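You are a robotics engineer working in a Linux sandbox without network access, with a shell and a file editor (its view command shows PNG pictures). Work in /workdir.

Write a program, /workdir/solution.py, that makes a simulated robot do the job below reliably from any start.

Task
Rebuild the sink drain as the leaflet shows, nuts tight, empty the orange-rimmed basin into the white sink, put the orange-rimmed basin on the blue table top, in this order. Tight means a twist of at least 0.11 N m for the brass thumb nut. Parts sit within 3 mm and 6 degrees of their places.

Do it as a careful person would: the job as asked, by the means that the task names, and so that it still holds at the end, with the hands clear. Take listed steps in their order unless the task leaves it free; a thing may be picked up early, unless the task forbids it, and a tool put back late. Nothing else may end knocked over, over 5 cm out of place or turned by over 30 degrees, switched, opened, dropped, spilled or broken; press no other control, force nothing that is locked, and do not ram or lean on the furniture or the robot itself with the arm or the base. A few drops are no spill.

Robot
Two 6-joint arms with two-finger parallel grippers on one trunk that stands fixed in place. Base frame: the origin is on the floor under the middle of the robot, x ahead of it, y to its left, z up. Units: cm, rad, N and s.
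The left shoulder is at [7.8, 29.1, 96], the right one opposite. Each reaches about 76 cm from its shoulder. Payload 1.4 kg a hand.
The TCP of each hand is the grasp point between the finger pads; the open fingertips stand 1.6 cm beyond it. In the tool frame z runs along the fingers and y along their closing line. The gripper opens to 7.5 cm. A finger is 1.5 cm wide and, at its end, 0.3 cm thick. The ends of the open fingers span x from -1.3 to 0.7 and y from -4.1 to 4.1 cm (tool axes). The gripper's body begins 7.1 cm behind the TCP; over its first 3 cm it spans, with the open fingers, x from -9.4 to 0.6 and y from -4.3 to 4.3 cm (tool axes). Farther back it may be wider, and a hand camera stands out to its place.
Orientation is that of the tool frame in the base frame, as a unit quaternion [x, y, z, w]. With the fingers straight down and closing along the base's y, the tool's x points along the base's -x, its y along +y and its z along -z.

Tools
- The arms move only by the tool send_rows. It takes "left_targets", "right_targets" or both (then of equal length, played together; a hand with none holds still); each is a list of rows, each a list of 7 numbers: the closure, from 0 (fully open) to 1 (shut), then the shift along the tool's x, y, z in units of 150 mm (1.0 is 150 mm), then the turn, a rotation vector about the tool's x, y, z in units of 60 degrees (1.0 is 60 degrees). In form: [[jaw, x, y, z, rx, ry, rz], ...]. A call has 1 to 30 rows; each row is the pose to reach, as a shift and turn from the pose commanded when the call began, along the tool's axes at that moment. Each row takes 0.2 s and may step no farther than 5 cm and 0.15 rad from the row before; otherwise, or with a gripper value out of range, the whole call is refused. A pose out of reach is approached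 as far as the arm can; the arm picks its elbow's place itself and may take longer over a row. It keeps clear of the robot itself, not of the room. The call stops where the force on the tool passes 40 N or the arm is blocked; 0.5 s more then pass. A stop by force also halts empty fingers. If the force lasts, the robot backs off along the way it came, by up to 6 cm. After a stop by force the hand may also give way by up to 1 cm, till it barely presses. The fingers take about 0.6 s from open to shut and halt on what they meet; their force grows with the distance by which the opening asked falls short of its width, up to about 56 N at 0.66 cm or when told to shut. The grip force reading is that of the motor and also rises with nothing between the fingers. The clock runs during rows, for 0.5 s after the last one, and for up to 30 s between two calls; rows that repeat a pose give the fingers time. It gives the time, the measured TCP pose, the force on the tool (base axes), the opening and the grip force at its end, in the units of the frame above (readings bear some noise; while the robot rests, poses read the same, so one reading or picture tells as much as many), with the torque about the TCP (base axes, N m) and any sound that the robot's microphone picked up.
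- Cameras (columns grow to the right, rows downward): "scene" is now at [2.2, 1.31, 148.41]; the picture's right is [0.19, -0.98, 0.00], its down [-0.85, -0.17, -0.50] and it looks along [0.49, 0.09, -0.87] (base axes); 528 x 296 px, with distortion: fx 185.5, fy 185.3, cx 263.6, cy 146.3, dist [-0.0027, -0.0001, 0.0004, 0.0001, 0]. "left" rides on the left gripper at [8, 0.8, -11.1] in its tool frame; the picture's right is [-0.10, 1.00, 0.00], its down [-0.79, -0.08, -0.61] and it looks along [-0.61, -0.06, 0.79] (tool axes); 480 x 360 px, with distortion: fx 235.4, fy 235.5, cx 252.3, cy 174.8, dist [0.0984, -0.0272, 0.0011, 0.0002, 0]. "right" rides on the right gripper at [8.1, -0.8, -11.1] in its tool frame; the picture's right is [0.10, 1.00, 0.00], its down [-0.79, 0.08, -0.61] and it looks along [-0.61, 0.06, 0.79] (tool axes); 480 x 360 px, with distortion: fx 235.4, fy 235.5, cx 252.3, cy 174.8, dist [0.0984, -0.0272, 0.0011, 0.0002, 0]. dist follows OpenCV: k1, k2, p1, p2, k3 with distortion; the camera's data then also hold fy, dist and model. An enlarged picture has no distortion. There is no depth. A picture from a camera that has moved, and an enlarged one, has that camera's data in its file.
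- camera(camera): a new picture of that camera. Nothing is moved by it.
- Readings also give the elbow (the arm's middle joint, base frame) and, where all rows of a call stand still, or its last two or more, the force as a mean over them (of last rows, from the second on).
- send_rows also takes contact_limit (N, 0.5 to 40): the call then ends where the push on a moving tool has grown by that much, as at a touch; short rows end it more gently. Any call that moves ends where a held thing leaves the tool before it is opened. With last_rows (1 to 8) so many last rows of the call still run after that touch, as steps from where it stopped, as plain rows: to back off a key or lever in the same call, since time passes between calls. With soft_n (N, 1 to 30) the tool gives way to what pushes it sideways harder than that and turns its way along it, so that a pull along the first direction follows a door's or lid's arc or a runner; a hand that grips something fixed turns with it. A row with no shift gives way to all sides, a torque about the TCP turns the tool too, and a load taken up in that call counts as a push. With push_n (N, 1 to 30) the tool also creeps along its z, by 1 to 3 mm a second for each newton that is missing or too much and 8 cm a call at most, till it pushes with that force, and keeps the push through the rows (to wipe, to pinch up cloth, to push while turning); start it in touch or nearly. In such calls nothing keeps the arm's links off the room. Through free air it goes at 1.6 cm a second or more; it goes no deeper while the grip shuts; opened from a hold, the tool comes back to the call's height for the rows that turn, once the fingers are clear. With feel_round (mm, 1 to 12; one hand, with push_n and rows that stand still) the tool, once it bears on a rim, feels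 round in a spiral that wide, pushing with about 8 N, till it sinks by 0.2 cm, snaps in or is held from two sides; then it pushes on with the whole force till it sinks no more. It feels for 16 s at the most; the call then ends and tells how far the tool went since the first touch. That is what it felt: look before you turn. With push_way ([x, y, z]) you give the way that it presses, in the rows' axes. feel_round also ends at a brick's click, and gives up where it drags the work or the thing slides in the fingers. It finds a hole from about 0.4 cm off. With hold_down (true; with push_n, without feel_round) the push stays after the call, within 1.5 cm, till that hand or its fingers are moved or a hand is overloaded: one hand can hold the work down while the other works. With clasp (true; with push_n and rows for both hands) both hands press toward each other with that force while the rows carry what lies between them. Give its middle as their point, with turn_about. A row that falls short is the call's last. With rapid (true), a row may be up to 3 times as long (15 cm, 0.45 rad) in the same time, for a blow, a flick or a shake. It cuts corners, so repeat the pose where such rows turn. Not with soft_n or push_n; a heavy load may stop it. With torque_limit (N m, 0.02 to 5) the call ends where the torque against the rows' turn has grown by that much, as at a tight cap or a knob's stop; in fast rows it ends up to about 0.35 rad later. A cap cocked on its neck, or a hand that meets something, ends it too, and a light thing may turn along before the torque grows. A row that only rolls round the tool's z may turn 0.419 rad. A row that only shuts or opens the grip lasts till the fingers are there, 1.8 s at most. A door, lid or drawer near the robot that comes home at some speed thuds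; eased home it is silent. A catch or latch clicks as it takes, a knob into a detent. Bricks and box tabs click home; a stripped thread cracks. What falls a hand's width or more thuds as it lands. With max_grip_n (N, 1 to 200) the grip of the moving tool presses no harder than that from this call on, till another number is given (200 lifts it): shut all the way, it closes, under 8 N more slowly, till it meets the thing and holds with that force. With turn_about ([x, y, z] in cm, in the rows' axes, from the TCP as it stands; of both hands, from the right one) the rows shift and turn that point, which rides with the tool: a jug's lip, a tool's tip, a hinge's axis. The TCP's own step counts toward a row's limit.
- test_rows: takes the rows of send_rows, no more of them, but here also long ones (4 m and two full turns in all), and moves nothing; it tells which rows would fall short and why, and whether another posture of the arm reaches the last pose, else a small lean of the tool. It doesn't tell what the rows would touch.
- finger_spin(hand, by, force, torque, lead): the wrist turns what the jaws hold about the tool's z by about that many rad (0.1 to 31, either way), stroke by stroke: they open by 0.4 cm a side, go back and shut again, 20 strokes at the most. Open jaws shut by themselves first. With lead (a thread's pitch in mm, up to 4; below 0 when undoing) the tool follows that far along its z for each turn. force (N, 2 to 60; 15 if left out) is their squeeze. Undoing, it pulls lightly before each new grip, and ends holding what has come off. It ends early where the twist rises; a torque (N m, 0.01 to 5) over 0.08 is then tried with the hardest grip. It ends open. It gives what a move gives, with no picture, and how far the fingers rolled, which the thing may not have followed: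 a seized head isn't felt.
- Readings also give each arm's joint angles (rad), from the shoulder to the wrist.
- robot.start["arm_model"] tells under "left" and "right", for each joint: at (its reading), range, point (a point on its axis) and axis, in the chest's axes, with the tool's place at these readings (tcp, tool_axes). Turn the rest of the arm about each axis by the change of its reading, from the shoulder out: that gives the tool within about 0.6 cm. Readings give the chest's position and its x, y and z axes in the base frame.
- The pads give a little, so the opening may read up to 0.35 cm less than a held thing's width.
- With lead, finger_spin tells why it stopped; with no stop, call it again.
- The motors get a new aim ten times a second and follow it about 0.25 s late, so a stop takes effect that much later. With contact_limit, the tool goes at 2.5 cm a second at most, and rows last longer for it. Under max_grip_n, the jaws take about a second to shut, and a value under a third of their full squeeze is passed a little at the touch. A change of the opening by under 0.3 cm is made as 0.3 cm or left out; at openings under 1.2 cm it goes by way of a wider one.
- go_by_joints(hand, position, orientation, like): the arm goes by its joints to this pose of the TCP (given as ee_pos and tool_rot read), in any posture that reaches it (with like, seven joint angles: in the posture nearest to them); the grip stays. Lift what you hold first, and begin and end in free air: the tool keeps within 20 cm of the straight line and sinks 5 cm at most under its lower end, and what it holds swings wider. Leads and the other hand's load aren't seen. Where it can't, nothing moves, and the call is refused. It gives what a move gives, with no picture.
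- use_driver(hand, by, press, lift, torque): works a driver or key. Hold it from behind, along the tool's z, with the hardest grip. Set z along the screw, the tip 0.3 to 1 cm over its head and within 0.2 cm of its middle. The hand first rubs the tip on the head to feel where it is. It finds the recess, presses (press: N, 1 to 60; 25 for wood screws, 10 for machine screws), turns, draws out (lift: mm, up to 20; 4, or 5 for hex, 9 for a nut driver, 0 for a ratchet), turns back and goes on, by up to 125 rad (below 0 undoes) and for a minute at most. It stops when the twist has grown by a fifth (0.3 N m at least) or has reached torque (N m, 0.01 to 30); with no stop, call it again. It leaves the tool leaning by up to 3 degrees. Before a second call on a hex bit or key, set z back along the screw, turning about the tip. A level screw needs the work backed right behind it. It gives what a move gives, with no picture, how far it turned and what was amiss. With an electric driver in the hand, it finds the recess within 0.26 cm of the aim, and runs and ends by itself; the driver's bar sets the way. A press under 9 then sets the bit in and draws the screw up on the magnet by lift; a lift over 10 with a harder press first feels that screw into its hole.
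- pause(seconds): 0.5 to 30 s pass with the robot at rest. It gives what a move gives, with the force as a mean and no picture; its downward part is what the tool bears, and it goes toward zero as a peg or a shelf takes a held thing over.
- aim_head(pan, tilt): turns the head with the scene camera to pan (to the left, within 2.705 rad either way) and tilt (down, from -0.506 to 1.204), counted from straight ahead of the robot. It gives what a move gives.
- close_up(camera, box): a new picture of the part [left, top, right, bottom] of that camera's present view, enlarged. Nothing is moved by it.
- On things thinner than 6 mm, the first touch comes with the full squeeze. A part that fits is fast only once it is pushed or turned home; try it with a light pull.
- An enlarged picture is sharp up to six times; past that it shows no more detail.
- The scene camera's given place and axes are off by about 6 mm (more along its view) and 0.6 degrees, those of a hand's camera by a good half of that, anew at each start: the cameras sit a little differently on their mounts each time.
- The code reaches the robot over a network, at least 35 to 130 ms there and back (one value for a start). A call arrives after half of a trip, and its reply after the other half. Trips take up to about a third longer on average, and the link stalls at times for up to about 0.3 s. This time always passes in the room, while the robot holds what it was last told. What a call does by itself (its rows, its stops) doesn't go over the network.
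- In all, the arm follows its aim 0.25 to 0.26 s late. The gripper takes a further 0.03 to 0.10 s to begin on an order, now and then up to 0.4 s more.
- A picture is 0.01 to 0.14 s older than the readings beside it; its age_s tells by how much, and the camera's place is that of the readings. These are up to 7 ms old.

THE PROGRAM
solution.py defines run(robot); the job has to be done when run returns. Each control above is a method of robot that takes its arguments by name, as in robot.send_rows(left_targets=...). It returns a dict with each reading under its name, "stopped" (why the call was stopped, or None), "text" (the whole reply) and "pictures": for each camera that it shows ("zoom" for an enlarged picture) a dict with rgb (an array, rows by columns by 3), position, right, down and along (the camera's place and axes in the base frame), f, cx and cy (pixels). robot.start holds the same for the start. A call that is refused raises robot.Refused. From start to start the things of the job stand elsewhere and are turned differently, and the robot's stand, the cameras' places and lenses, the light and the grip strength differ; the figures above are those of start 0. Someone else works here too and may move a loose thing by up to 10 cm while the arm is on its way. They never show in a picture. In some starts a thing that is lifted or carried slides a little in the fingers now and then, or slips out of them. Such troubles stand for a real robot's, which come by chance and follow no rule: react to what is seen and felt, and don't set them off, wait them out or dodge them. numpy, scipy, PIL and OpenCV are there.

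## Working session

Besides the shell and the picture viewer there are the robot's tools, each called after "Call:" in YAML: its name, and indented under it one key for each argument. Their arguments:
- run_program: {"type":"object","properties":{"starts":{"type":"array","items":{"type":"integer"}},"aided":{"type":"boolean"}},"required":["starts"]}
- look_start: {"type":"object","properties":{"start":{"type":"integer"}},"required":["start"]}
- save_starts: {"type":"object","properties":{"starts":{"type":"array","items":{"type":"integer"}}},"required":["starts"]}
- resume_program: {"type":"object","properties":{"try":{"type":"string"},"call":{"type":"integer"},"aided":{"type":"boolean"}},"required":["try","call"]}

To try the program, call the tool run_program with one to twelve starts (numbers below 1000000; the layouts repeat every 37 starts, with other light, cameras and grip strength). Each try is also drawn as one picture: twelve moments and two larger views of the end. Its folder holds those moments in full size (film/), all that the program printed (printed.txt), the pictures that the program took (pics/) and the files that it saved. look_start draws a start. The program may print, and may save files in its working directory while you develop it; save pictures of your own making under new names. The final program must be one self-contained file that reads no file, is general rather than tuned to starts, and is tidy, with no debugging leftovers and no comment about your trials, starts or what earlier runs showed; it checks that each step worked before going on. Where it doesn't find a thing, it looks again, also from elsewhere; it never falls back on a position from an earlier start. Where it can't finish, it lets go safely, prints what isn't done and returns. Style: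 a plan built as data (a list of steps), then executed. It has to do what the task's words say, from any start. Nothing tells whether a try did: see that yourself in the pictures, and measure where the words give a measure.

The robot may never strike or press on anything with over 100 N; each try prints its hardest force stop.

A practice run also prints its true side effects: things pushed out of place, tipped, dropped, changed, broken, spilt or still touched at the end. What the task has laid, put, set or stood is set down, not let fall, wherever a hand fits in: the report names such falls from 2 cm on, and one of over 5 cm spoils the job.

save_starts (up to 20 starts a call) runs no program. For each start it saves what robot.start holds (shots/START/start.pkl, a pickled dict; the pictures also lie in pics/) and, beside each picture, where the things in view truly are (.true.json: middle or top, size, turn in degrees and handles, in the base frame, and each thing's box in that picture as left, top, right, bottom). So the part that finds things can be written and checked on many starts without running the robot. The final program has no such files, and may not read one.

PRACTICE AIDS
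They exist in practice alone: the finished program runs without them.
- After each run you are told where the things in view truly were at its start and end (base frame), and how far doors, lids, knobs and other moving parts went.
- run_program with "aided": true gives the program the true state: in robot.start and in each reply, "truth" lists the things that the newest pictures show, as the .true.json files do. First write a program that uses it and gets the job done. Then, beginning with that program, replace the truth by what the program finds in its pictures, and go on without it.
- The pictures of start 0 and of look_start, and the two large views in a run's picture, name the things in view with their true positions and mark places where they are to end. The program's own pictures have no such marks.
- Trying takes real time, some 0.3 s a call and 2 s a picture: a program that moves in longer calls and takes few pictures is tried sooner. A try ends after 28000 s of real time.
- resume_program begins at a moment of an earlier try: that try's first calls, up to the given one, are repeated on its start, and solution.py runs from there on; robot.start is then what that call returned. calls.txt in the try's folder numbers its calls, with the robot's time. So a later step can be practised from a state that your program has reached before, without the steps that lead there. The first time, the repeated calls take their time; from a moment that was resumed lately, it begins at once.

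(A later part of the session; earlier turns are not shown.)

```bash
cd /workdir/dev; cat src/e_parts.py
```

```text
# ------------------------------------------------------------------ choosing grips

LEANS = np.r_[-0.35, -0.25, -0.15, np.arange(-0.05, 0.71, 0.05)]
TURNS = np.arange(-1.6, 1.61, 0.2)      # of the hand's heading, from the line of the arm
NEVER = 1000.0


def shown(hand, kind, pose, foot):
    """How far a part lies beyond what the chest hides from the hand's camera at a pose."""
    return past_chest(pose(hand.mount.p), foot) - PARTS[kind].radius


def strain(site, hand, kind, pose, foot):
    """How awkward it is to have the hand at this pose on a part; NEVER if it cannot be there."""
    room = hand.room(pose)
    if room > 0.02:
        room = min(room, hand.room(pose.shifted(UP * (PARTS[kind].height + 2.5))))
    if room <= 0.02:
        return NEVER
    gap = max(PARTS[kind].free_gap, PARTS[kind].grip_gap)
    clear = min(site.clearance(pose, gap, but=foot), site.wrist_clearance(hand, pose))
    if clear < -0.1:
        return NEVER
    eye = pose(hand.mount.p) + UP
    sight = foot + np.linspace(0.15, 0.8, 8)[:, None] * (eye - foot)
    turned = wrap(heading_of(pose) - hand.bearing(foot))
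    again = sum(ramp(abs(wrap(heading_of(pose) - heading_of(past))), 0.8, 0.0)
                for past in hand.failed if level_distance(past.p, foot) < 6.0)
    return float(1.5 * ramp(room, 0.25, 0.02) ** 2 + 2.0 * ramp(clear, 2.0, -0.1) ** 2 + 0.15 * turned ** 2 + again
                 + 0.6 * ramp(site.off_parts(sight, but=foot), 1.5, -0.5) + ramp(shown(hand, kind, pose, foot), 2.5, 1.5))


def at_studs(site, pose, gap):
    """How awkward it is to have the fingers so near to the drain's studs."""
    return 3.0 * ramp(site.bore_clearance(pose, gap)[1], 0.6, -0.2)


def holding(held, foot, heading):
    """The hand's pose that has a held part upright at a place."""
    R = swing(FINGERS_DOWN @ held.axis, UP) @ FINGERS_DOWN
    R = rot_z(heading - heading_of(Pose(R=R))) @ R
    return Pose(foot - R @ held.p, R)


def headings_at(hand, kind, held, foot, keyed):
    """The headings that a part may be set down with; the grate's holes must meet the studs."""
    if not (keyed and kind == "grate"):
        return hand.bearing(foot) + TURNS
    turned = wrap(np.pi / 2 - (holding(held, foot, 0.0) @ held).yaw - hand.bearing(foot), np.pi)
    return hand.bearing(foot) + np.array([turned, turned - np.copysign(np.pi, turned)])


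def way_in(site, hand, kind, held, target):
    """The best way to put a part in as it is held: its strain, the heading, and the height to let go at."""
    part, best = PARTS[kind], (NEVER, 0.0, 0.0)
    gap = part.grip_gap - 0.45 if part.hollow else 2.4 if kind == "ball" else part.free_gap
    level, least = holding(held, target, hand.bearing(target)), 0.3 if part.back else -0.05
    drop = next((d for d in np.arange(0.1, part.drop + 0.01, 0.1)
                 if site.bore_clearance(level.shifted(UP * (part.seat + d)), gap)[0] > least), None)
    if drop is None:
        return best
    drop = max(drop, 3.0) if kind == "ball" else drop
    for heading in headings_at(hand, kind, held, target, True):
        pose = holding(held, target + UP * (part.seat + drop), heading)
        cost = strain(site, hand, kind, pose, target) + 0.3 * drop
        if cost < best[0] and hand.room(pose.shifted(UP * (3.5 - part.seat - drop))) > 0.02:
            best = min(best, (cost + at_studs(site, pose, gap), heading, part.seat + drop))
    return best


def ball_holds(held):
    """A ball is the same at any lean of the fingers."""
    centre = held(BALL_RADIUS * UP)
    return [Pose(centre, hand_axes(0.0, lean).T) @ Pose(-BALL_RADIUS * UP) for lean in LEANS[4:]]


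def best_grip(site, hand, kind, place, target=None):
    """The best grip on a part, with which it can be put in if a target is given: its strain, heading and lean."""
    best = (NEVER, 0.0, 0.0)
    for lean in sorted(LEANS, key=lambda lean: abs(lean - 0.35)):
        awkward, onward = 4.0 * (lean - 0.35) ** 2, None
        for heading in hand.bearing(place.p) + TURNS:
            pose = place.with_yaw(0.0) @ grip_pose(kind, heading, lean)
            cost = awkward + strain(site, hand, kind, pose, place.p)
            if cost < best[0] and level_distance(place.p, site.drain) < 7.0:
                cost += at_studs(site, pose, PARTS[kind].free_gap)
            if cost < best[0] and target is not None and kind != "ball":
                if onward is None or kind == "grate":
                    onward = way_in(site, hand, kind, pose.inverse() @ place, target)[0]
                cost += onward
            best = min(best, (cost, heading, lean))
    return best


def best_hand(site, kind, place, target=None):
    """The hand that grips a part best, and that grip; None if neither can."""
    grips = [(best_grip(site, hand, kind, place, target), hand) for hand in site.hands.values()]
    grip, hand = min(grips, key=lambda choice: choice[0][0])
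    return (hand, grip) if grip[0] < NEVER else None


# ------------------------------------------------------------------ taking a part

def askew(site, kind, foot):
    """Whether a part lies down in the bore, where the fingers can get into it."""
    return PARTS[kind].hollow and level_distance(foot, site.drain) < 1.5 and foot[2] < FLOOR_Z - 0.8


def spot_near(view, kind, foot, reach):
    """Where the picture has a part's colour, within reach of where its foot is thought to be."""
    places = grid(foot[:2] - 12, foot[:2] + 12, foot[2], 0.2)
    spot, score = best_patch(places, patch_scores(view, kind, places) * (level_distance(places, foot) < reach))
    return spot if score > 0.4 else foot


def sight_part(site, hand, kind, place, spread):
    """The pose of a part that stands near a place, from the hand's camera; None if it is not there."""
    part = PARTS[kind]
    if askew(site, kind, place.p):
        return Pose(sight_drain(site, hand, hand.look(drum(site.drain, 6.0, 1.5)), site.drain) + (part.seat + 0.3) * UP)
    view = hand.look(drum(place.p, part.radius + 0.5 + 3 * spread, part.height))
    guess = Pose(spot_near(view, kind, place.p, 3.5), place.R) if spread > 0.5 else place
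    fits = (fit(view, kind, guess, min(spread, most), tilt) for most, tilt in ((0.5, 0.03), (1.0, 0.03), (0.5, 0.2)))
    found = next((one for one in fits if one.good(0.45 if kind in ("ring", "ball") else 0.6)), None)
    if found is None or spread > 0.5 and on_its_head(view, kind, found.pose):
        return None
    if kind != "grate":
        return found.pose
    holes = find_holes(view, found.pose)
    return None if holes is None else found.pose.with_yaw(holes)


def sight_held(hand, view):
    """Bring up to date how the part sits in the hand.  True if the picture shows it."""
    still, slid = (fit(view, hand.load, view.tool @ hand.held, spread, 1e-3 if hand.load == "ball" else tilt)
                   for spread, tilt in ((0.08, 0.012), (0.5, 0.15)))
    found = slid if slid.support > still.support + 0.15 else still
    if found.good(0.4):
        holes = find_holes(view, found.pose) if hand.load == "grate" else None
        hand.held = view.tool.inverse() @ (found.pose if holes is None else found.pose.with_yaw(holes))
    return found.good(0.4)


def across(hand, point):
    """The direction in which the arm's first joint moves a point outward."""
    return hand.side * rot_z(hand.bearing(point))[:, 1]


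def come_over(site, kind, index, target):
    """Choose a hand and a grip, and bring that hand over a loose part.  Gives them and the part's pose."""
    part, place = PARTS[kind], Pose(site.loose[index][1])
    for _ in range(3):
        choice = best_hand(site, kind, place, target) or best_hand(site, kind, place)
        if choice is None:
            raise Trouble("no hand can grip the %s" % kind)
        hand, (_, heading, lean) = choice
        hand.ask_gap(part.free_gap)
        pose = place.with_yaw(0.0) @ grip_pose(kind, heading, lean)
        pose = site.raised(hand, pose.shifted(across(hand, place.p)), max(place.p[2] + part.height, FLOOR_Z) + 3.2)
        while shown(hand, kind, pose, place.p) < 2.5:
            pose = pose.shifted([0.4, 0.0, 0.2])
        site.travel(hand, pose)
        seen = sight_part(site, hand, kind, place, 1.0)
        if seen is None:
            if kind in HULLS:
                stand_up(site, kind, index)
            raise Trouble("the %s does not stand where it was seen" % kind)
        site.loose[index] = (kind, seen.p)
        pose = seen.with_yaw(0.0) @ grip_pose(kind, heading, lean)
        cost = strain(site, hand, kind, pose, seen.p)
        if kind == "grate" and abs(wrap(seen.yaw - place.yaw, np.pi)) > 0.1 or cost >= NEVER:
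            place = Pose(seen.p, rot_z(seen.yaw))
            continue
        return hand, heading, lean, seen
    raise Trouble("no grip on the %s was found" % kind)


def take(site, kind, index, target):
    """Grip a loose part and lift it.  Gives the hand that has it."""
    part = PARTS[kind]
    hand, heading, lean, place = come_over(site, kind, index, target)

    def grip():
        level = Pose(place.p) if place.tilt < 0.08 else place.with_yaw(0.0)
        return level @ grip_pose(kind, heading, lean)

    top = max(part.height, FLOOR_Z - place.p[2]) - part.ends
    for height, slant in ((2.2, 0.6), (1.4, 0.35), (0.8, 0.15), (0.3, 0.0)):
        hand.creep(grip().shifted(UP * (top + height) + slant * across(hand, place.p)))
        if height == 0.8 and shown(hand, kind, hand.goal, place.p) > 1.5:
            place = sight_part(site, hand, kind, place, 0.3)
            if place is None:
                raise Trouble("the %s is not where it was seen" % kind)
    for height in np.linspace(top + 0.3, -part.press, int((top + 2 * part.press) / 0.8) + 2)[1:]:
        miss = hand.creep(grip().shifted(UP * height), gain=(0.5, 0.5, 0.3))
    if miss[2] < -0.4 - part.press and not askew(site, kind, place.p):
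        raise Trouble("the fingers did not get down to the %s" % kind)
    hand.load, hand.held = kind, hand.pose().inverse() @ place
    hand.held.p[1] = -0.5 * part.height * hand.held.axis[1]
    hand.set_gap(part.grip_gap, max_grip_n=200)
    if not hand.holds():
        raise Trouble("the fingers missed the %s" % kind)
    del site.loose[index]
    lift = max(2.0, FLOOR_Z + 2.0 - place.p[2]) * UP
    hand.move(grip().shifted(lift), 4.0, rest=1)
    if not hand.holds():
        raise Trouble("the %s slipped out of the fingers" % kind)
    sight_held(hand, hand.look(drum(place.p + lift - 0.4 * UP, part.radius + 1.2, part.height)))
    return hand


def free_part(hand):
    """Loosen the fingers, higher up if something is in their way."""
    part, gaps = PARTS[hand.load], [PARTS[hand.load].free_gap]
    if hand.load == "ball":     # slowly, lest it be flicked away; in the cup the fingers shut again behind it
        gaps = [1.95, 2.35, 1.2 if hand.goal(TIP)[2] < FLOOR_Z - 1.0 else part.free_gap]
    for _ in range(3):
        for gap in gaps:
            hand.set_gap(gap)
        if not hand.holds():
            return
        hand.set_gap(part.grip_gap)
        hand.creep(hand.goal.shifted(0.5 * UP))
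    raise Trouble("the fingers do not come free of the %s" % hand.load)


def let_go(site, hand, height):
    """Free the part and draw the fingers up to a height."""
    if hand.load is not None:
        free_part(hand)
    hand.load = None
    site.rise(hand, height)


def set_aside(site, hand, target=None):
    """Stand the held part on the sink's floor, where it can be gripped anew for putting it in."""
    kind, part = hand.load, PARTS[hand.load]
    choices = []
    for angle in np.radians([180, 150, 210, 120, 240, 90, 270, 65]):
        foot = site.drain + (FLANGE_RADIUS + 1.6 + part.radius) * rot_z(angle)[:, 0]
        body = drum(foot, part.radius, part.height)
        if min(site.off_furniture(body), site.off_parts(body) - 1.5) > 1.0:
            cost, heading = min((strain(site, hand, kind, holding(hand.held, foot, h), foot), h)
                                for h in headings_at(hand, kind, hand.held, foot, False))
            if cost < NEVER:
                yaw = (holding(hand.held, foot, heading) @ hand.held).yaw
                onward = best_hand(site, kind, Pose(foot, rot_z(yaw)), target) if target is not None else None
                choices.append((cost + (20.0 if onward is None else onward[1][0]), heading, foot))
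    if not choices:
        raise Trouble("there is no place to set the %s down" % kind)
    _, heading, foot = min(choices, key=lambda choice: choice[0])
    site.travel(hand, holding(hand.held, foot + 2.2 * UP + 0.6 * across(hand, foot), heading))
    sight_held(hand, hand.look(drum(foot + 2.2 * UP, part.radius + 1.8, part.height)))
    for height, slant, gain in ((1.4, 0.3, 0.5), (0.7, 0.1, 0.5), (0.25, 0.0, 0.3), (-0.15, 0.0, 0.0)):
        hand.creep(holding(hand.held, foot + height * UP + slant * across(hand, foot), heading), hand.held.p, gain)
    let_go(site, hand, FLOOR_Z + part.height + 3.0)
    site.loose.append((kind, foot))


# ------------------------------------------------------------------ standing a fallen part up

LEAN_RANGE = (-0.5, 0.8)        # of fingers whose ends are at the table
WAISTS = {"cup": 2.0, "funnel": 3.05, "nut": 0.7}       # how far from its foot a fallen part is gripped


def resting(kind, R, spot):
    """The pose of a part so turned that rests on the ground, its middle over a spot."""
    return Pose(spot - R @ HULLS[kind].mean(0) * [1, 1, 0] - (HULLS[kind] @ R[2]).min() * UP, R)


def over_ground(pose, spot):
    return pose.shifted(UP * max(0.0, spot[2] + 0.1 - pose(finger_points(4.0))[:, 2].min()))


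def sight_fallen(site, kind, spot, pointing):
    """The pose of a part that has fallen over near a spot, or None.  Ends that look alike are told by where its top should point."""
    view = site.go_above(spot).look(drum(spot, PARTS[kind].radius + 4.0, PARTS[kind].height))
    spot = spot_near(view, kind, spot, 5.0)
    upright = fit(view, kind, Pose(spot), 0.5, 0.03)
    if upright.good(0.65):
        return resting(kind, rot_y(np.pi), upright.pose.p) if on_its_head(view, kind, upright.pose) else None
    ways = [rot_z(pointing + yaw) @ rot_y(LYING[kind]) for yaw in np.arange(-3, 3, 0.4) if kind == "funnel" or abs(yaw) < 1.5]
    found = max((fit(view, kind, resting(kind, R, spot), 0.5, (0.15, 0.02)) for R in ways + [rot_y(np.pi)]),
                key=lambda one: one.support)
    return found.pose if found.good(0.5) else None


def turning_grips(hand, kind, place, spot):
    """Grips across a fallen part: the hand's pose, its lean, and the lean that brings the part nearest to upright."""
    pointing = np.arctan2(place.axis[1], place.axis[0])
    ways = [(pointing, place.tilt), (pointing + np.pi, -place.tilt)]
    if place.tilt > 2.5:
        ways = [(heading, tilt) for heading in hand.bearing(spot) + TURNS for tilt in (np.pi, -np.pi)]
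    pads = TIP - min(0.9, 0.4 * PARTS[kind].radius) * np.array([0.4, 0.0, 1.0])
    return [(over_ground(Pose(place(WAISTS[kind] * UP), hand_axes(heading, lean)) @ Pose(-pads), spot),
< truncated lines 298-375 >
...the held part from one height to another.  Gives the height at which it is caught before that, or None."""
    kind = hand.load
    while height > last + 0.01:
        height = max(last, height - (0.5 if height > PARTS[kind].entry - 0.4 else 1.0))
        miss = hand.creep(pose_at(height), hand.held.p, (0.5, 0.5, 0.3))
        if not hand.holds():
            raise Trouble("the %s slipped out of the fingers" % kind)
        if miss[2] < -0.45:
            return height - miss[2] if height - miss[2] > last + 0.6 or kind == "nut" else None
    return None


def lower_in(site, hand, offset, heading, last):
    """Bring the held part over its place and down to a height; where it is caught, lift it and try a little aside."""
    kind, part, drain, aside = hand.load, PARTS[hand.load], site.drain, ASIDES[0]

    def pose_at(height, slant=0.0):
        turned = min(headings_at(hand, kind, hand.held, drain, True), key=lambda h: abs(h - heading))
        foot = drain + offset + rot_z(heading) @ aside + height * UP + slant * across(hand, drain)
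        return holding(hand.held, foot, turned if kind == "grate" else heading)

    start, seen = max(part.entry, STUD_TOP - 0.6), False
    site.travel(hand, pose_at(start + 3.0, 1.0))
    for height, slant in ((2.3, 0.75), (1.7, 0.55), (1.2, 0.35), (0.8, 0.18), (0.45, 0.0)):
        hand.creep(pose_at(start + height, slant), hand.held.p)
        if height in (1.7, 0.8):
            view = hand.look(np.vstack([drum(drain, 6.0, 0.0), drum(drain + offset + UP * (start + height), part.radius, part.height)]))
            seen |= sight_held(hand, view)
            drain = sight_drain(site, hand, view, drain)
    if not seen:
        raise Trouble("the %s is not seen in the fingers" % kind)
    caught = lower_to(hand, pose_at, start + 0.45, last)
    for aside in ASIDES[1:]:
        if caught is None:
            break
        hand.move(pose_at(caught + 1.6), 4.0)
        for height in (1.0, 0.6, 0.25):
            hand.creep(pose_at(caught + height), hand.held.p)
        caught = lower_to(hand, pose_at, caught + 0.25, last)
    if caught is not None:
        site.rise(hand, pose_at(start + 2.0)(TIP)[2])
        raise Trouble("the %s does not go in" % kind)
    if kind == "ball":
        for gain in (0.6, 0.6, 0.0):
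            hand.creep(pose_at(last), hand.held.p, (gain, gain, 0.0))


def in_sight(drain, steps, eye, points):
    """Which points the drain's steps do not hide."""
    seen = np.ones(len(points), bool)
    for radius, z in steps:
        share = (drain[2] + z - points[:, 2:]) / (eye[2] - points[:, 2:])
        seen &= (share[:, 0] <= 0) | (level_distance(points + share * (eye - points), drain) < radius - 0.05)
    return seen


def ball_in_cup(view, drain):
    """How far the ball lies from the drain's axis, by where the picture has its orange disc; None if nowhere."""
    middle = drain + (PARTS["ball"].seat + BALL_RADIUS) * UP
    places = grid(middle[:2] - 0.9, middle[:2] + 0.9, middle[2], 0.04).reshape(-1, 1, 3)
    out = BALL_RADIUS * circle(1.0, n=36) @ swing(UP, unit(view.camera.p - middle)).T
    seen = in_sight(drain, BORE + [CUP_MOUTH], view.camera.p, (places + out).reshape(-1, 3)).reshape(len(places), -1)
    inner, outer = (ramp(hue(view.colours(view.pixels(places + share * out)))[0], -0.3, 0.5) for share in (0.82, 1.07))
    scores = ((inner - outer) * seen).sum(1) / np.maximum(seen.sum(1), 18)
    weights = np.clip(scores - 0.9 * scores.max(), 0, None)
    return weights @ places[:, 0] / weights.sum() - middle if scores.max() > 0.28 else None


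def sight_in_drain(site, hand, kind, offset):
    """A part's pose from its seat, if the hand's camera shows it in or on the drain; else None."""
    part = PARTS[kind]
    view = hand.look(drum(site.drain, 7.0, 1.5))
    drain = sight_drain(site, hand, view, site.drain)
    seat = drain + offset + part.seat * UP

    def fitted(foot, spread, tilt):
        return fit(view, kind, Pose(foot), spread, tilt, lambda points: in_sight(drain, BORE, view.camera.p, points))

    if kind == "ball":
        off = ball_in_cup(view, drain)
        if off is not None:
            return Pose(off)
    else:
        found = fitted(seat, 0.2, 0.04)
        if found.good(0.6, 0.15):
            return found.pose.shifted(-seat)
    places = grid(drain[:2] - 13, drain[:2] + 13, FLOOR_Z, 0.2)
    allowed = (level_distance(places, drain) < 7.5) & (level_distance(places, drain - offset) > 2.0)
    guesses = [seat + height * UP for height in np.linspace(0.6, part.entry - part.seat + 0.3, 3)]
    guesses.append(best_patch(places, patch_scores(view, kind, places) * allowed)[0])
    found = max((fitted(foot, 0.6, 0.25) for foot in guesses), key=lambda one: one.support * (one.seen > 0.3))
    return found.pose.shifted(-seat) if found.good() else None


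def is_seated(kind, off):
    """Whether a pose from a part's seat is as near as a picture can tell."""
    return (off is not None and off.tilt < (0.09 if kind in ("ring", "nut") else 0.05) and -0.25 - 0.5 * (kind == "nut") < off.p[2] < 0.65
            and level_distance(off.p, 0.0) < (1.0 if kind == "ball" else 0.5))


def look_into_drain(site, kind, offset):
    """A part's pose from its seat, seen from another side too if need be; None if it is not there."""
    seat, off = site.drain + offset + PARTS[kind].seat * UP, None
    if kind == "ball":
        return sight_in_drain(site, site.go_above(seat), kind, offset)
    hand = site.hands["left" if seat[1] > 0 else "right"]
    for way in ((0.0, 1.0, 23.0), (0.6 * hand.side, 0.95, 23.0)):
        if not is_seated(kind, off) and site.go_to_see(hand, seat, *way):
            off = sight_in_drain(site, hand, kind, offset) or off
    return off


def seat_held(site, hand, offset, regrip):
    """Put the held part in and check how it sits, or set it aside for another grip."""
    kind, target = hand.load, site.drain + offset
    holds = ball_holds(hand.held) if kind == "ball" else [hand.held]
    (cost, heading, last), held = min(((way_in(site, hand, kind, h, target), h) for h in holds), key=lambda way: way[0])
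    if cost >= NEVER or regrip:
        set_aside(site, hand, target)
        raise Trouble("the %s needs another grip" % kind)
    hand.held = held
    lower_in(site, hand, offset, heading, last)
    let_go(site, hand, FLOOR_Z + 6.0)
    if kind != "ball" and not is_seated(kind, sight_in_drain(site, hand, kind, offset)):
        raise Trouble("the %s is not seated" % kind)


def take_up(site, kind, offset, doubt):
    """Get a part into a hand, and give that hand; None if the part, being in doubt, is found to be seated."""
    site.survey()
    off = look_into_drain(site, kind, offset) if doubt and site.misses(kind) else None
    if is_seated(kind, off):
        return None
    if off is not None and kind in ("funnel", "sieve") and level_distance(off.p, 0.0) < 1.2 and off.p[2] < 1.8:
        nudge_in(site, kind, off)
        raise Trouble("the %s hangs in the drain" % kind)
    if off is not None:
        site.loose.append((kind, site.drain + offset + PARTS[kind].seat * UP + off.p))
    if not any(other == kind for other, _ in site.loose):
        site.search(kind)
    choices = [(level_distance(foot, site.drain), k) for k, (other, foot) in enumerate(site.loose) if other == kind]
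    if not choices:
        raise Trouble("the %s was not found" % kind)
    index = min(choices)[1]
    if askew(site, kind, site.loose[index][1]):
        set_aside(site, take(site, kind, index, None), site.drain + offset)
        index = len(site.loose) - 1
    return take(site, kind, index, site.drain + offset)


def put_in(site, kind, offset=MIDDLE, finish=None):
    """Fetch a part, seat it at an offset from the drain's middle, and finish the work on it; try again where that fails."""
    hand, tries = None, 0
    for one in site.hands.values():
        one.failed = []
    for failures in range(7):
        try:
            if hand is None:
                hand, tries = take_up(site, kind, offset, failures > 0), 0
            if hand is not None:
                tries += 1
                seat_held(site, hand, offset, tries > 2)
            if finish is not None:
                finish(site, offset)
            return site.fitted.append(kind)
        except Trouble:
            if failures == 6:
                raise
            hand = None
            for one in site.hands.values():
                one.failed.append(one.goal)
                if one.holds():
                    hand = one
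                else:
                    let_go(site, one, one.goal(TIP)[2] + 2.0 * (one.goal(TIP)[2] < 82))


# ------------------------------------------------------------------ nudging a part in the drain

def on_top(top, heading, aside, height=0.0):
    """The shut fingers' pose on a point, swung so that their ends move aside more than what is above them."""
    pose = Pose(top + 0.3 * UP + 0.1 * rot_z(heading)[:, 0], hand_axes(heading, 0.35)) @ Pose(-TIP)
    return pose.turned(turn(np.cross(aside, UP) / 4.8), top + 5.1 * UP).shifted(height * UP)


def rub(site, kind, spot, begin, end):
    """Press the shut fingers lightly on a spot of a part, given from the drain, and draw them from one side to another."""
    drain = site.drain

    def cost(hand, heading):
        return (max(strain(site, hand, kind, on_top(drain + spot, heading, aside, height), drain)
                    for aside, height in ((begin, 0.0), (end, 0.0), (begin, 5.0)))
                + at_studs(site, on_top(drain + spot, heading, begin), 0.0) + 0.01 * norm(hand.goal.p - drain))

    hand, heading = min(((hand, heading) for hand in site.hands.values() for heading in hand.bearing(drain) + TURNS),
                        key=lambda choice: cost(*choice))
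    if cost(hand, heading) >= NEVER:
        raise Trouble("no hand reaches the %s in the drain" % kind)
    hand.ask_gap(0.0)
    site.travel(hand, on_top(drain + spot, heading, begin, 7.6).shifted(0.8 * across(hand, drain)))
    for height, slant in ((6.8, 0.55), (6.0, 0.35), (5.0, 0.15), (4.0, 0), (3.0, 0), (2.0, 0), (1.2, 0), (0.55, 0)):
        hand.creep(on_top(drain + spot, heading, begin, height).shifted(slant * across(hand, drain)))
        if height == 6.0:
            drain = sight_drain(site, hand, hand.look(drum(drain, 6.0, 1.5)), drain)
    for aside in [begin] * 2 + list(np.linspace(begin, end, int(norm(end - begin) / 0.25) + 2)) + [end]:
        height = hand.pose()(TIP)[2] - on_top(drain + spot, heading, aside)(TIP)[2]
        hand.creep(on_top(drain + spot, heading, aside, max(height - 0.22, -0.6)), gain=(0.3, 0.3, 0.0))
    for lift in (0.3, 0.9):
        hand.creep(on_top(drain + spot, heading, end, height + lift), gain=(0.3, 0.3, 0.0))
    site.rise(hand, FLOOR_Z + 4.0)


def nudge_in(site, kind, off):
    """Draw a part that hangs on the bore's mouth toward the middle, by its high side."""
    part = PARTS[kind]
    high = unit((off.p - part.radius * off.axis) * [1, 1, 0])
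    spot = off.with_yaw(0.0)((part.radius - 0.7) * high + part.height * UP) + part.seat * UP
    rub(site, kind, spot, 0.3 * high, -0.6 * high)


def roll_ball(site, off):
    """Roll the ball to the cup's middle under the fingers' ends, which must go twice as far."""
    way = -unit(off)
    rub(site, "ball", (PARTS["ball"].seat + 2 * BALL_RADIUS) * UP,
        -way * min(norm(off), 0.55), way * min(max(norm(off), 2 * norm(off) - 0.55), 0.6))


def centre_ball(site, offset):
    """The ball rolls about in the cup as it lands: see where it lies, and roll it to the middle."""
    for tries_left in range(8, -1, -1):
        off = look_into_drain(site, "ball", offset)
        if not is_seated("ball", off):
            raise Trouble("the ball is not seen in the cup")
        if norm(off.p) < np.interp(tries_left, (0, 5), (0.27, 0.15)):
            return
        if tries_left:
            roll_ball(site, off.p)
    print("The ball lies in the cup, but %.0f mm off its middle." % (10 * norm(off.p)))


# ------------------------------------------------------------------ tightening a nut

PITCH = 0.08
NUT_GRIP = 26.0         # N; the fingers then slip on the nut long before its thread can strip
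NUT_TORQUE = 0.2        # N m


def best_stroke(site, foot):
    """The hand, lean and headings of the widest clockwise stroke about a stud."""
    best = (0.0,)
    for hand in site.hands.values():
        for lean in (0.3, 0.22, 0.38, 0.14, 0.46):
            run = []
            for heading in hand.bearing(foot) + np.arange(1.4, -1.41, -0.1):
                pose = grip_pose("nut", heading, lean).shifted(foot)
                free = hand.room(pose) > 0.08 and site.clearance(pose, 3.2) > 1.2
                run = run + [heading] if free else []
                merit = 0.1 * len(run) - 2 * abs(lean - 0.3) + 0.3 * (hand.name == "left")
                if len(run) > 5 and merit > best[0]:
                    best = (merit, hand, lean, run)
    if len(best) == 1:
        raise Trouble("no hand can turn the nut")
    return best[1:]


def run_down(hand, pose_at, headings):
    """Turn the nut between the fingers, stroke by stroke, till it twice resists the given torque."""
    turned, stops = 0.0, 0
    while stops < 2:
        if turned > 2 * np.pi * 10:
            raise Trouble("the nut does not get tight")
        poses = [pose_at(heading, -min(0.5, PITCH * turned / (2 * np.pi))) for heading in headings]
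        hand.ask_gap(PARTS["nut"].free_gap)
        back = [pose for pose, heading in zip(poses, headings) if heading > heading_of(hand.goal)][::-1]
        hand.follow([hand.goal] + (back or poses[:1]), 12.0)
        hand.creep(poses[0])
        hand.ask_gap(0.0)
        whole = hand.follow(poses, 12.0, max_grip_n=NUT_GRIP, torque_limit=NUT_TORQUE)
        if not 1.3 < hand.gap < 2.0:
            raise Trouble("the nut is not between the fingers")
        turned += headings[0] - heading_of(hand.pose())
        stops = 0 if whole else stops + 1


def tighten(site, offset):
    """Bring a hand down over the nut on a stud, and turn it tight."""
    part, drain = PARTS["nut"], site.drain
    hand, lean, headings = best_stroke(site, drain + offset - 0.3 * UP)
    middle = headings[len(headings) // 2]

    def pose_at(heading, height, slant=0.0):
        return grip_pose("nut", heading, lean).shifted(drain + offset + UP * (part.seat + height) + slant * across(hand, drain))

    hand.ask_gap(part.free_gap)
    site.travel(hand, pose_at(middle, 3.4, 0.8))
    for height, slant in ((2.5, 0.5), (1.8, 0.25), (1.2, 0.1), (0.6, 0.0), (0.0, 0.0)):
        miss = hand.creep(pose_at(middle, height, slant))
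        if height == 1.8:
            drain = sight_drain(site, hand, hand.look(drum(drain, 6.0, 1.5)), drain)
    try:
        if miss[2] < -0.6:
            raise Trouble("the fingers did not get down to the nut")
        run_down(hand, pose_at, headings)
    finally:
        hand.set_gap(part.free_gap, max_grip_n=200)
        site.rise(hand, FLOOR_Z + 6.0)
```

```bash
cd /workdir/dev; sed -n 285,380p src/e_parts.py; cat t_tip.py
```

```text
    found = max((fit(view, kind, resting(kind, R, spot), 0.5, (0.15, 0.02)) for R in ways + [rot_y(np.pi)]),
                key=lambda one: one.support)
    return found.pose if found.good(0.5) else None


def turning_grips(hand, kind, place, spot):
    """Grips across a fallen part: the hand's pose, its lean, and the lean that brings the part nearest to upright."""
    pointing = np.arctan2(place.axis[1], place.axis[0])
    ways = [(pointing, place.tilt), (pointing + np.pi, -place.tilt)]
    if place.tilt > 2.5:
        ways = [(heading, tilt) for heading in hand.bearing(spot) + TURNS for tilt in (np.pi, -np.pi)]
    pads = TIP - min(0.9, 0.4 * PARTS[kind].radius) * np.array([0.4, 0.0, 1.0])
    return [(over_ground(Pose(place(WAISTS[kind] * UP), hand_axes(heading, lean)) @ Pose(-pads), spot),
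             lean, np.clip(lean + tilt, *LEAN_RANGE)) for heading, tilt in ways for lean in np.linspace(*LEAN_RANGE, 14)]


def turning_place(site, hand, name, lean):
    """A free spot on the table and a heading at which the hand can lean as asked, and far the other way too."""
    def cost(spot, heading):
        strains = [strain(site, hand, name, over_ground(Pose(spot, hand_axes(heading, one)) @ Pose(-TIP), spot), spot)
                   for one in (lean, *LEAN_RANGE)]
        return strains[0] + np.minimum(strains, 5.0).sum()

    spots = [spot for spot in grid((30, site.drain[1] + 24), (47, site.drain[1] + 54), TABLE_Z, 4.0).reshape(-1, 3)
             if min(site.off_parts(spot[None]), site.off_furniture(spot[None])) > PARTS[name].radius + 3.0]
    return min(((cost(spot, heading), heading, spot) for spot in spots for heading in hand.bearing(spot) + TURNS[2::3]),
               key=lambda choice: choice[0], default=(NEVER, None, None))


def turn_over(site, kind, place, spot):
    """Grip a fallen part with the fingers leaning one way, and set it down with them leaning the other.  Gives how and where."""
    hand, name = site.hands["left"], "fallen cup" if kind == "cup" else kind
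    cost, grip, lean = min(((strain(site, hand, name, pose, spot) - 8.0 * abs(last - first), pose, last)
                            for pose, first, last in turning_grips(hand, kind, place, spot)), key=lambda choice: choice[0])
    more, heading, goal = turning_place(site, hand, name, lean)
    if max(cost, more) > NEVER / 2:
        raise Trouble("the fallen %s cannot be turned upright" % kind)
    size = 2 * PARTS[kind].radius
    hand.ask_gap(PARTS[name].free_gap)
    site.travel(hand, grip.shifted(UP * (size + 2.0) + 0.8 * across(hand, spot)))
    for height in np.linspace(size + 1.0, -0.15, int(size) + 4):
        hand.creep(grip.shifted(UP * height + 0.2 * max(0.0, height - size / 2) * across(hand, spot)), gain=(0.5, 0.5, 0.3))
        if height == size + 1.0:
            seen = fit(hand.look(drum(spot, size / 2 + 2.0, size)), kind, place, 0.5, 0.02)
            if seen.good(0.5):
                grip, place = grip.shifted(seen.pose.p - place.p), seen.pose
    hand.load, hand.held = name, hand.pose().inverse() @ place
    hand.set_gap(PARTS[name].grip_gap, max_grip_n=200)
    try:
        hand.move(grip.shifted(2.5 * UP), 4.0)
        turned = resting(kind, hand_axes(heading, lean) @ hand.held.R, goal)
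        site.travel(hand, over_ground(turned @ hand.held.inverse(), goal).shifted(2.5 * UP), 9.0)
        for height in (0.7, 0.6, 0.5, 0.4, 0.3):
            hand.creep(hand.goal.shifted(-height * UP), gain=(0.5, 0.5, 0.3))
    finally:
        hand.set_gap(PARTS[name].free_gap)
        hand.load = None
        site.rise(hand, TABLE_Z + size + 2.0)
    return turned, goal


def stand_up(site, kind, index):
    """If a loose part lies on its side or stands on its head, turn it bit by bit till it is upright."""
    spot, pointing = site.loose[index][1], site.hands["left"].bearing(site.loose[index][1]) + np.pi
    for _ in range(6):
        place = sight_fallen(site, kind, spot, pointing)
        if place is None:
            return
        spot = np.r_[place(HULLS[kind].mean(0))[:2], spot[2]]
        del site.loose[index]
        turned, spot = turn_over(site, kind, place, spot)
        site.loose.insert(index, (kind, spot))
        pointing = np.arctan2(turned.axis[1], turned.axis[0])


# ------------------------------------------------------------------ putting a part in

def sight_drain(site, hand, view, drain):
    """Where the drain is for this picture, the arm's small errors being different in each posture."""
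    solids = [] if hand.load is None else [
        drum_solid(view.tool @ hand.held, PARTS[hand.load].radius + 0.1, PARTS[hand.load].height * (hand.load != "grate") + 0.4)]
    found = fit(view, "flange", Pose(drain), 0.3, 0.01, lambda points: ~hidden_by(solids, view.camera.p, points))
    return found.pose.p if found.good(0.5, 0.3) and norm(found.pose.p - site.drain) < 1.2 else drain


# where a part that is caught on its way in is tried next: shifts from its place, x along the hand's heading
ASIDES = np.vstack([np.zeros(3), circle(0.27, n=6)[[3, 0, 4, 1, 2, 5]], circle(0.5, n=8)[[4, 0, 6, 2, 5, 1, 3, 7]]])


def lower_to(hand, pose_at, height, last):
    """Lower the held part from one height to another.  Gives the height at which it is caught before that, or None."""
    kind = hand.load
    while height > last + 0.01:
        height = max(last, height - (0.5 if height > PARTS[kind].entry - 0.4 else 1.0))
        miss = hand.creep(pose_at(height), hand.held.p, (0.5, 0.5, 0.3))
        if not hand.holds():
for _n in 'turn_over'.split(): logged(_n, True)
for _n in 'sight_fallen turning_place'.split(): logged(_n)
class Fool(Pose):
    tilt = np.pi
def tip(site, kind, twice):
    global turning_place
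    CUR[0] = kind; rng = np.random.default_rng(int(site.drain[0] * 1000))
    site.survey(); left = site.hands['left']
    index = min((norm(f - [40, 35, 74]), k) for k, (o, f) in enumerate(site.loose) if o == kind)[1]
    right = site.hands.pop('right'); site.other = lambda h: right
    try: hand, heading, lean, place = come_over(site, kind, index, None)
    finally: site.hands['right'] = right; del site.other
    real = turning_place
    def random_place(site, hand, name, lean):
        for _ in range(400):
            spot = np.array([rng.uniform(26, 56), site.drain[1] + rng.uniform(23, 52), TABLE_Z]); heading = hand.bearing(spot) + rng.uniform(-1.5, 1.5)
            if min(site.off_parts(spot[None]), site.off_furniture(spot[None])) > PARTS[name].radius + 3.0 and strain(site, hand, name, over_ground(Pose(spot, hand_axes(heading, lean)) @ Pose(-TIP), spot), spot) < 3: return 0, heading, spot
        return real(site, hand, name, lean)
    turning_place = random_place
    try:
        del site.loose[index]
        turned, spot = turn_over(site, kind, Fool(place.p), np.r_[place.p[:2], TABLE_Z])
        if twice:
            place = sight_fallen(site, kind, spot, np.arctan2(-turned.axis[1], -turned.axis[0]))
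            if place is not None: turn_over(site, kind, place, np.r_[place(HULLS[kind].mean(0))[:2], TABLE_Z])
    finally: turning_place = real
    say('TIPPED', tt(), loud=True)
    for n in range(4):
        site.survey()
        try:
            if site.misses(kind): site.search(kind)
            ks = [k for k, (o, f) in enumerate(site.loose) if o == kind]
            for k in ks[::-1]: come_over(site, kind, k, None)
            say('UPRIGHT', len(ks), tt(), loud=True); return
        except Trouble as t:
            for one in site.hands.values(): let_go(site, one, one.goal(TIP)[2] + 2.0)
def safe(site, *a):
    try: tip(site, *a)
    except Trouble as t: say('TIP FAILED', t, loud=True)
PLAN[3:] = [('tip nut', safe, ('nut', False)), ('tip cup', safe, ('cup', False)), ('tip funnel', safe, ('funnel', False)), ('tip nut', safe, ('nut', True)), ('tip cup', safe, ('cup', True))]
BY_START = {16: [0, 1, 2, 3, 4, 5], 17: [0, 1, 2, 3, 4, 5], 18: [0, 1, 2, 5, 6], 19: [0, 1, 2, 5, 6], 0: [0, 1, 2, 3, 7], 1: [0, 1, 2, 3, 7], 2: [0, 1, 2, 4, 6], 3: [0, 1, 2, 3, 4, 5]}
```

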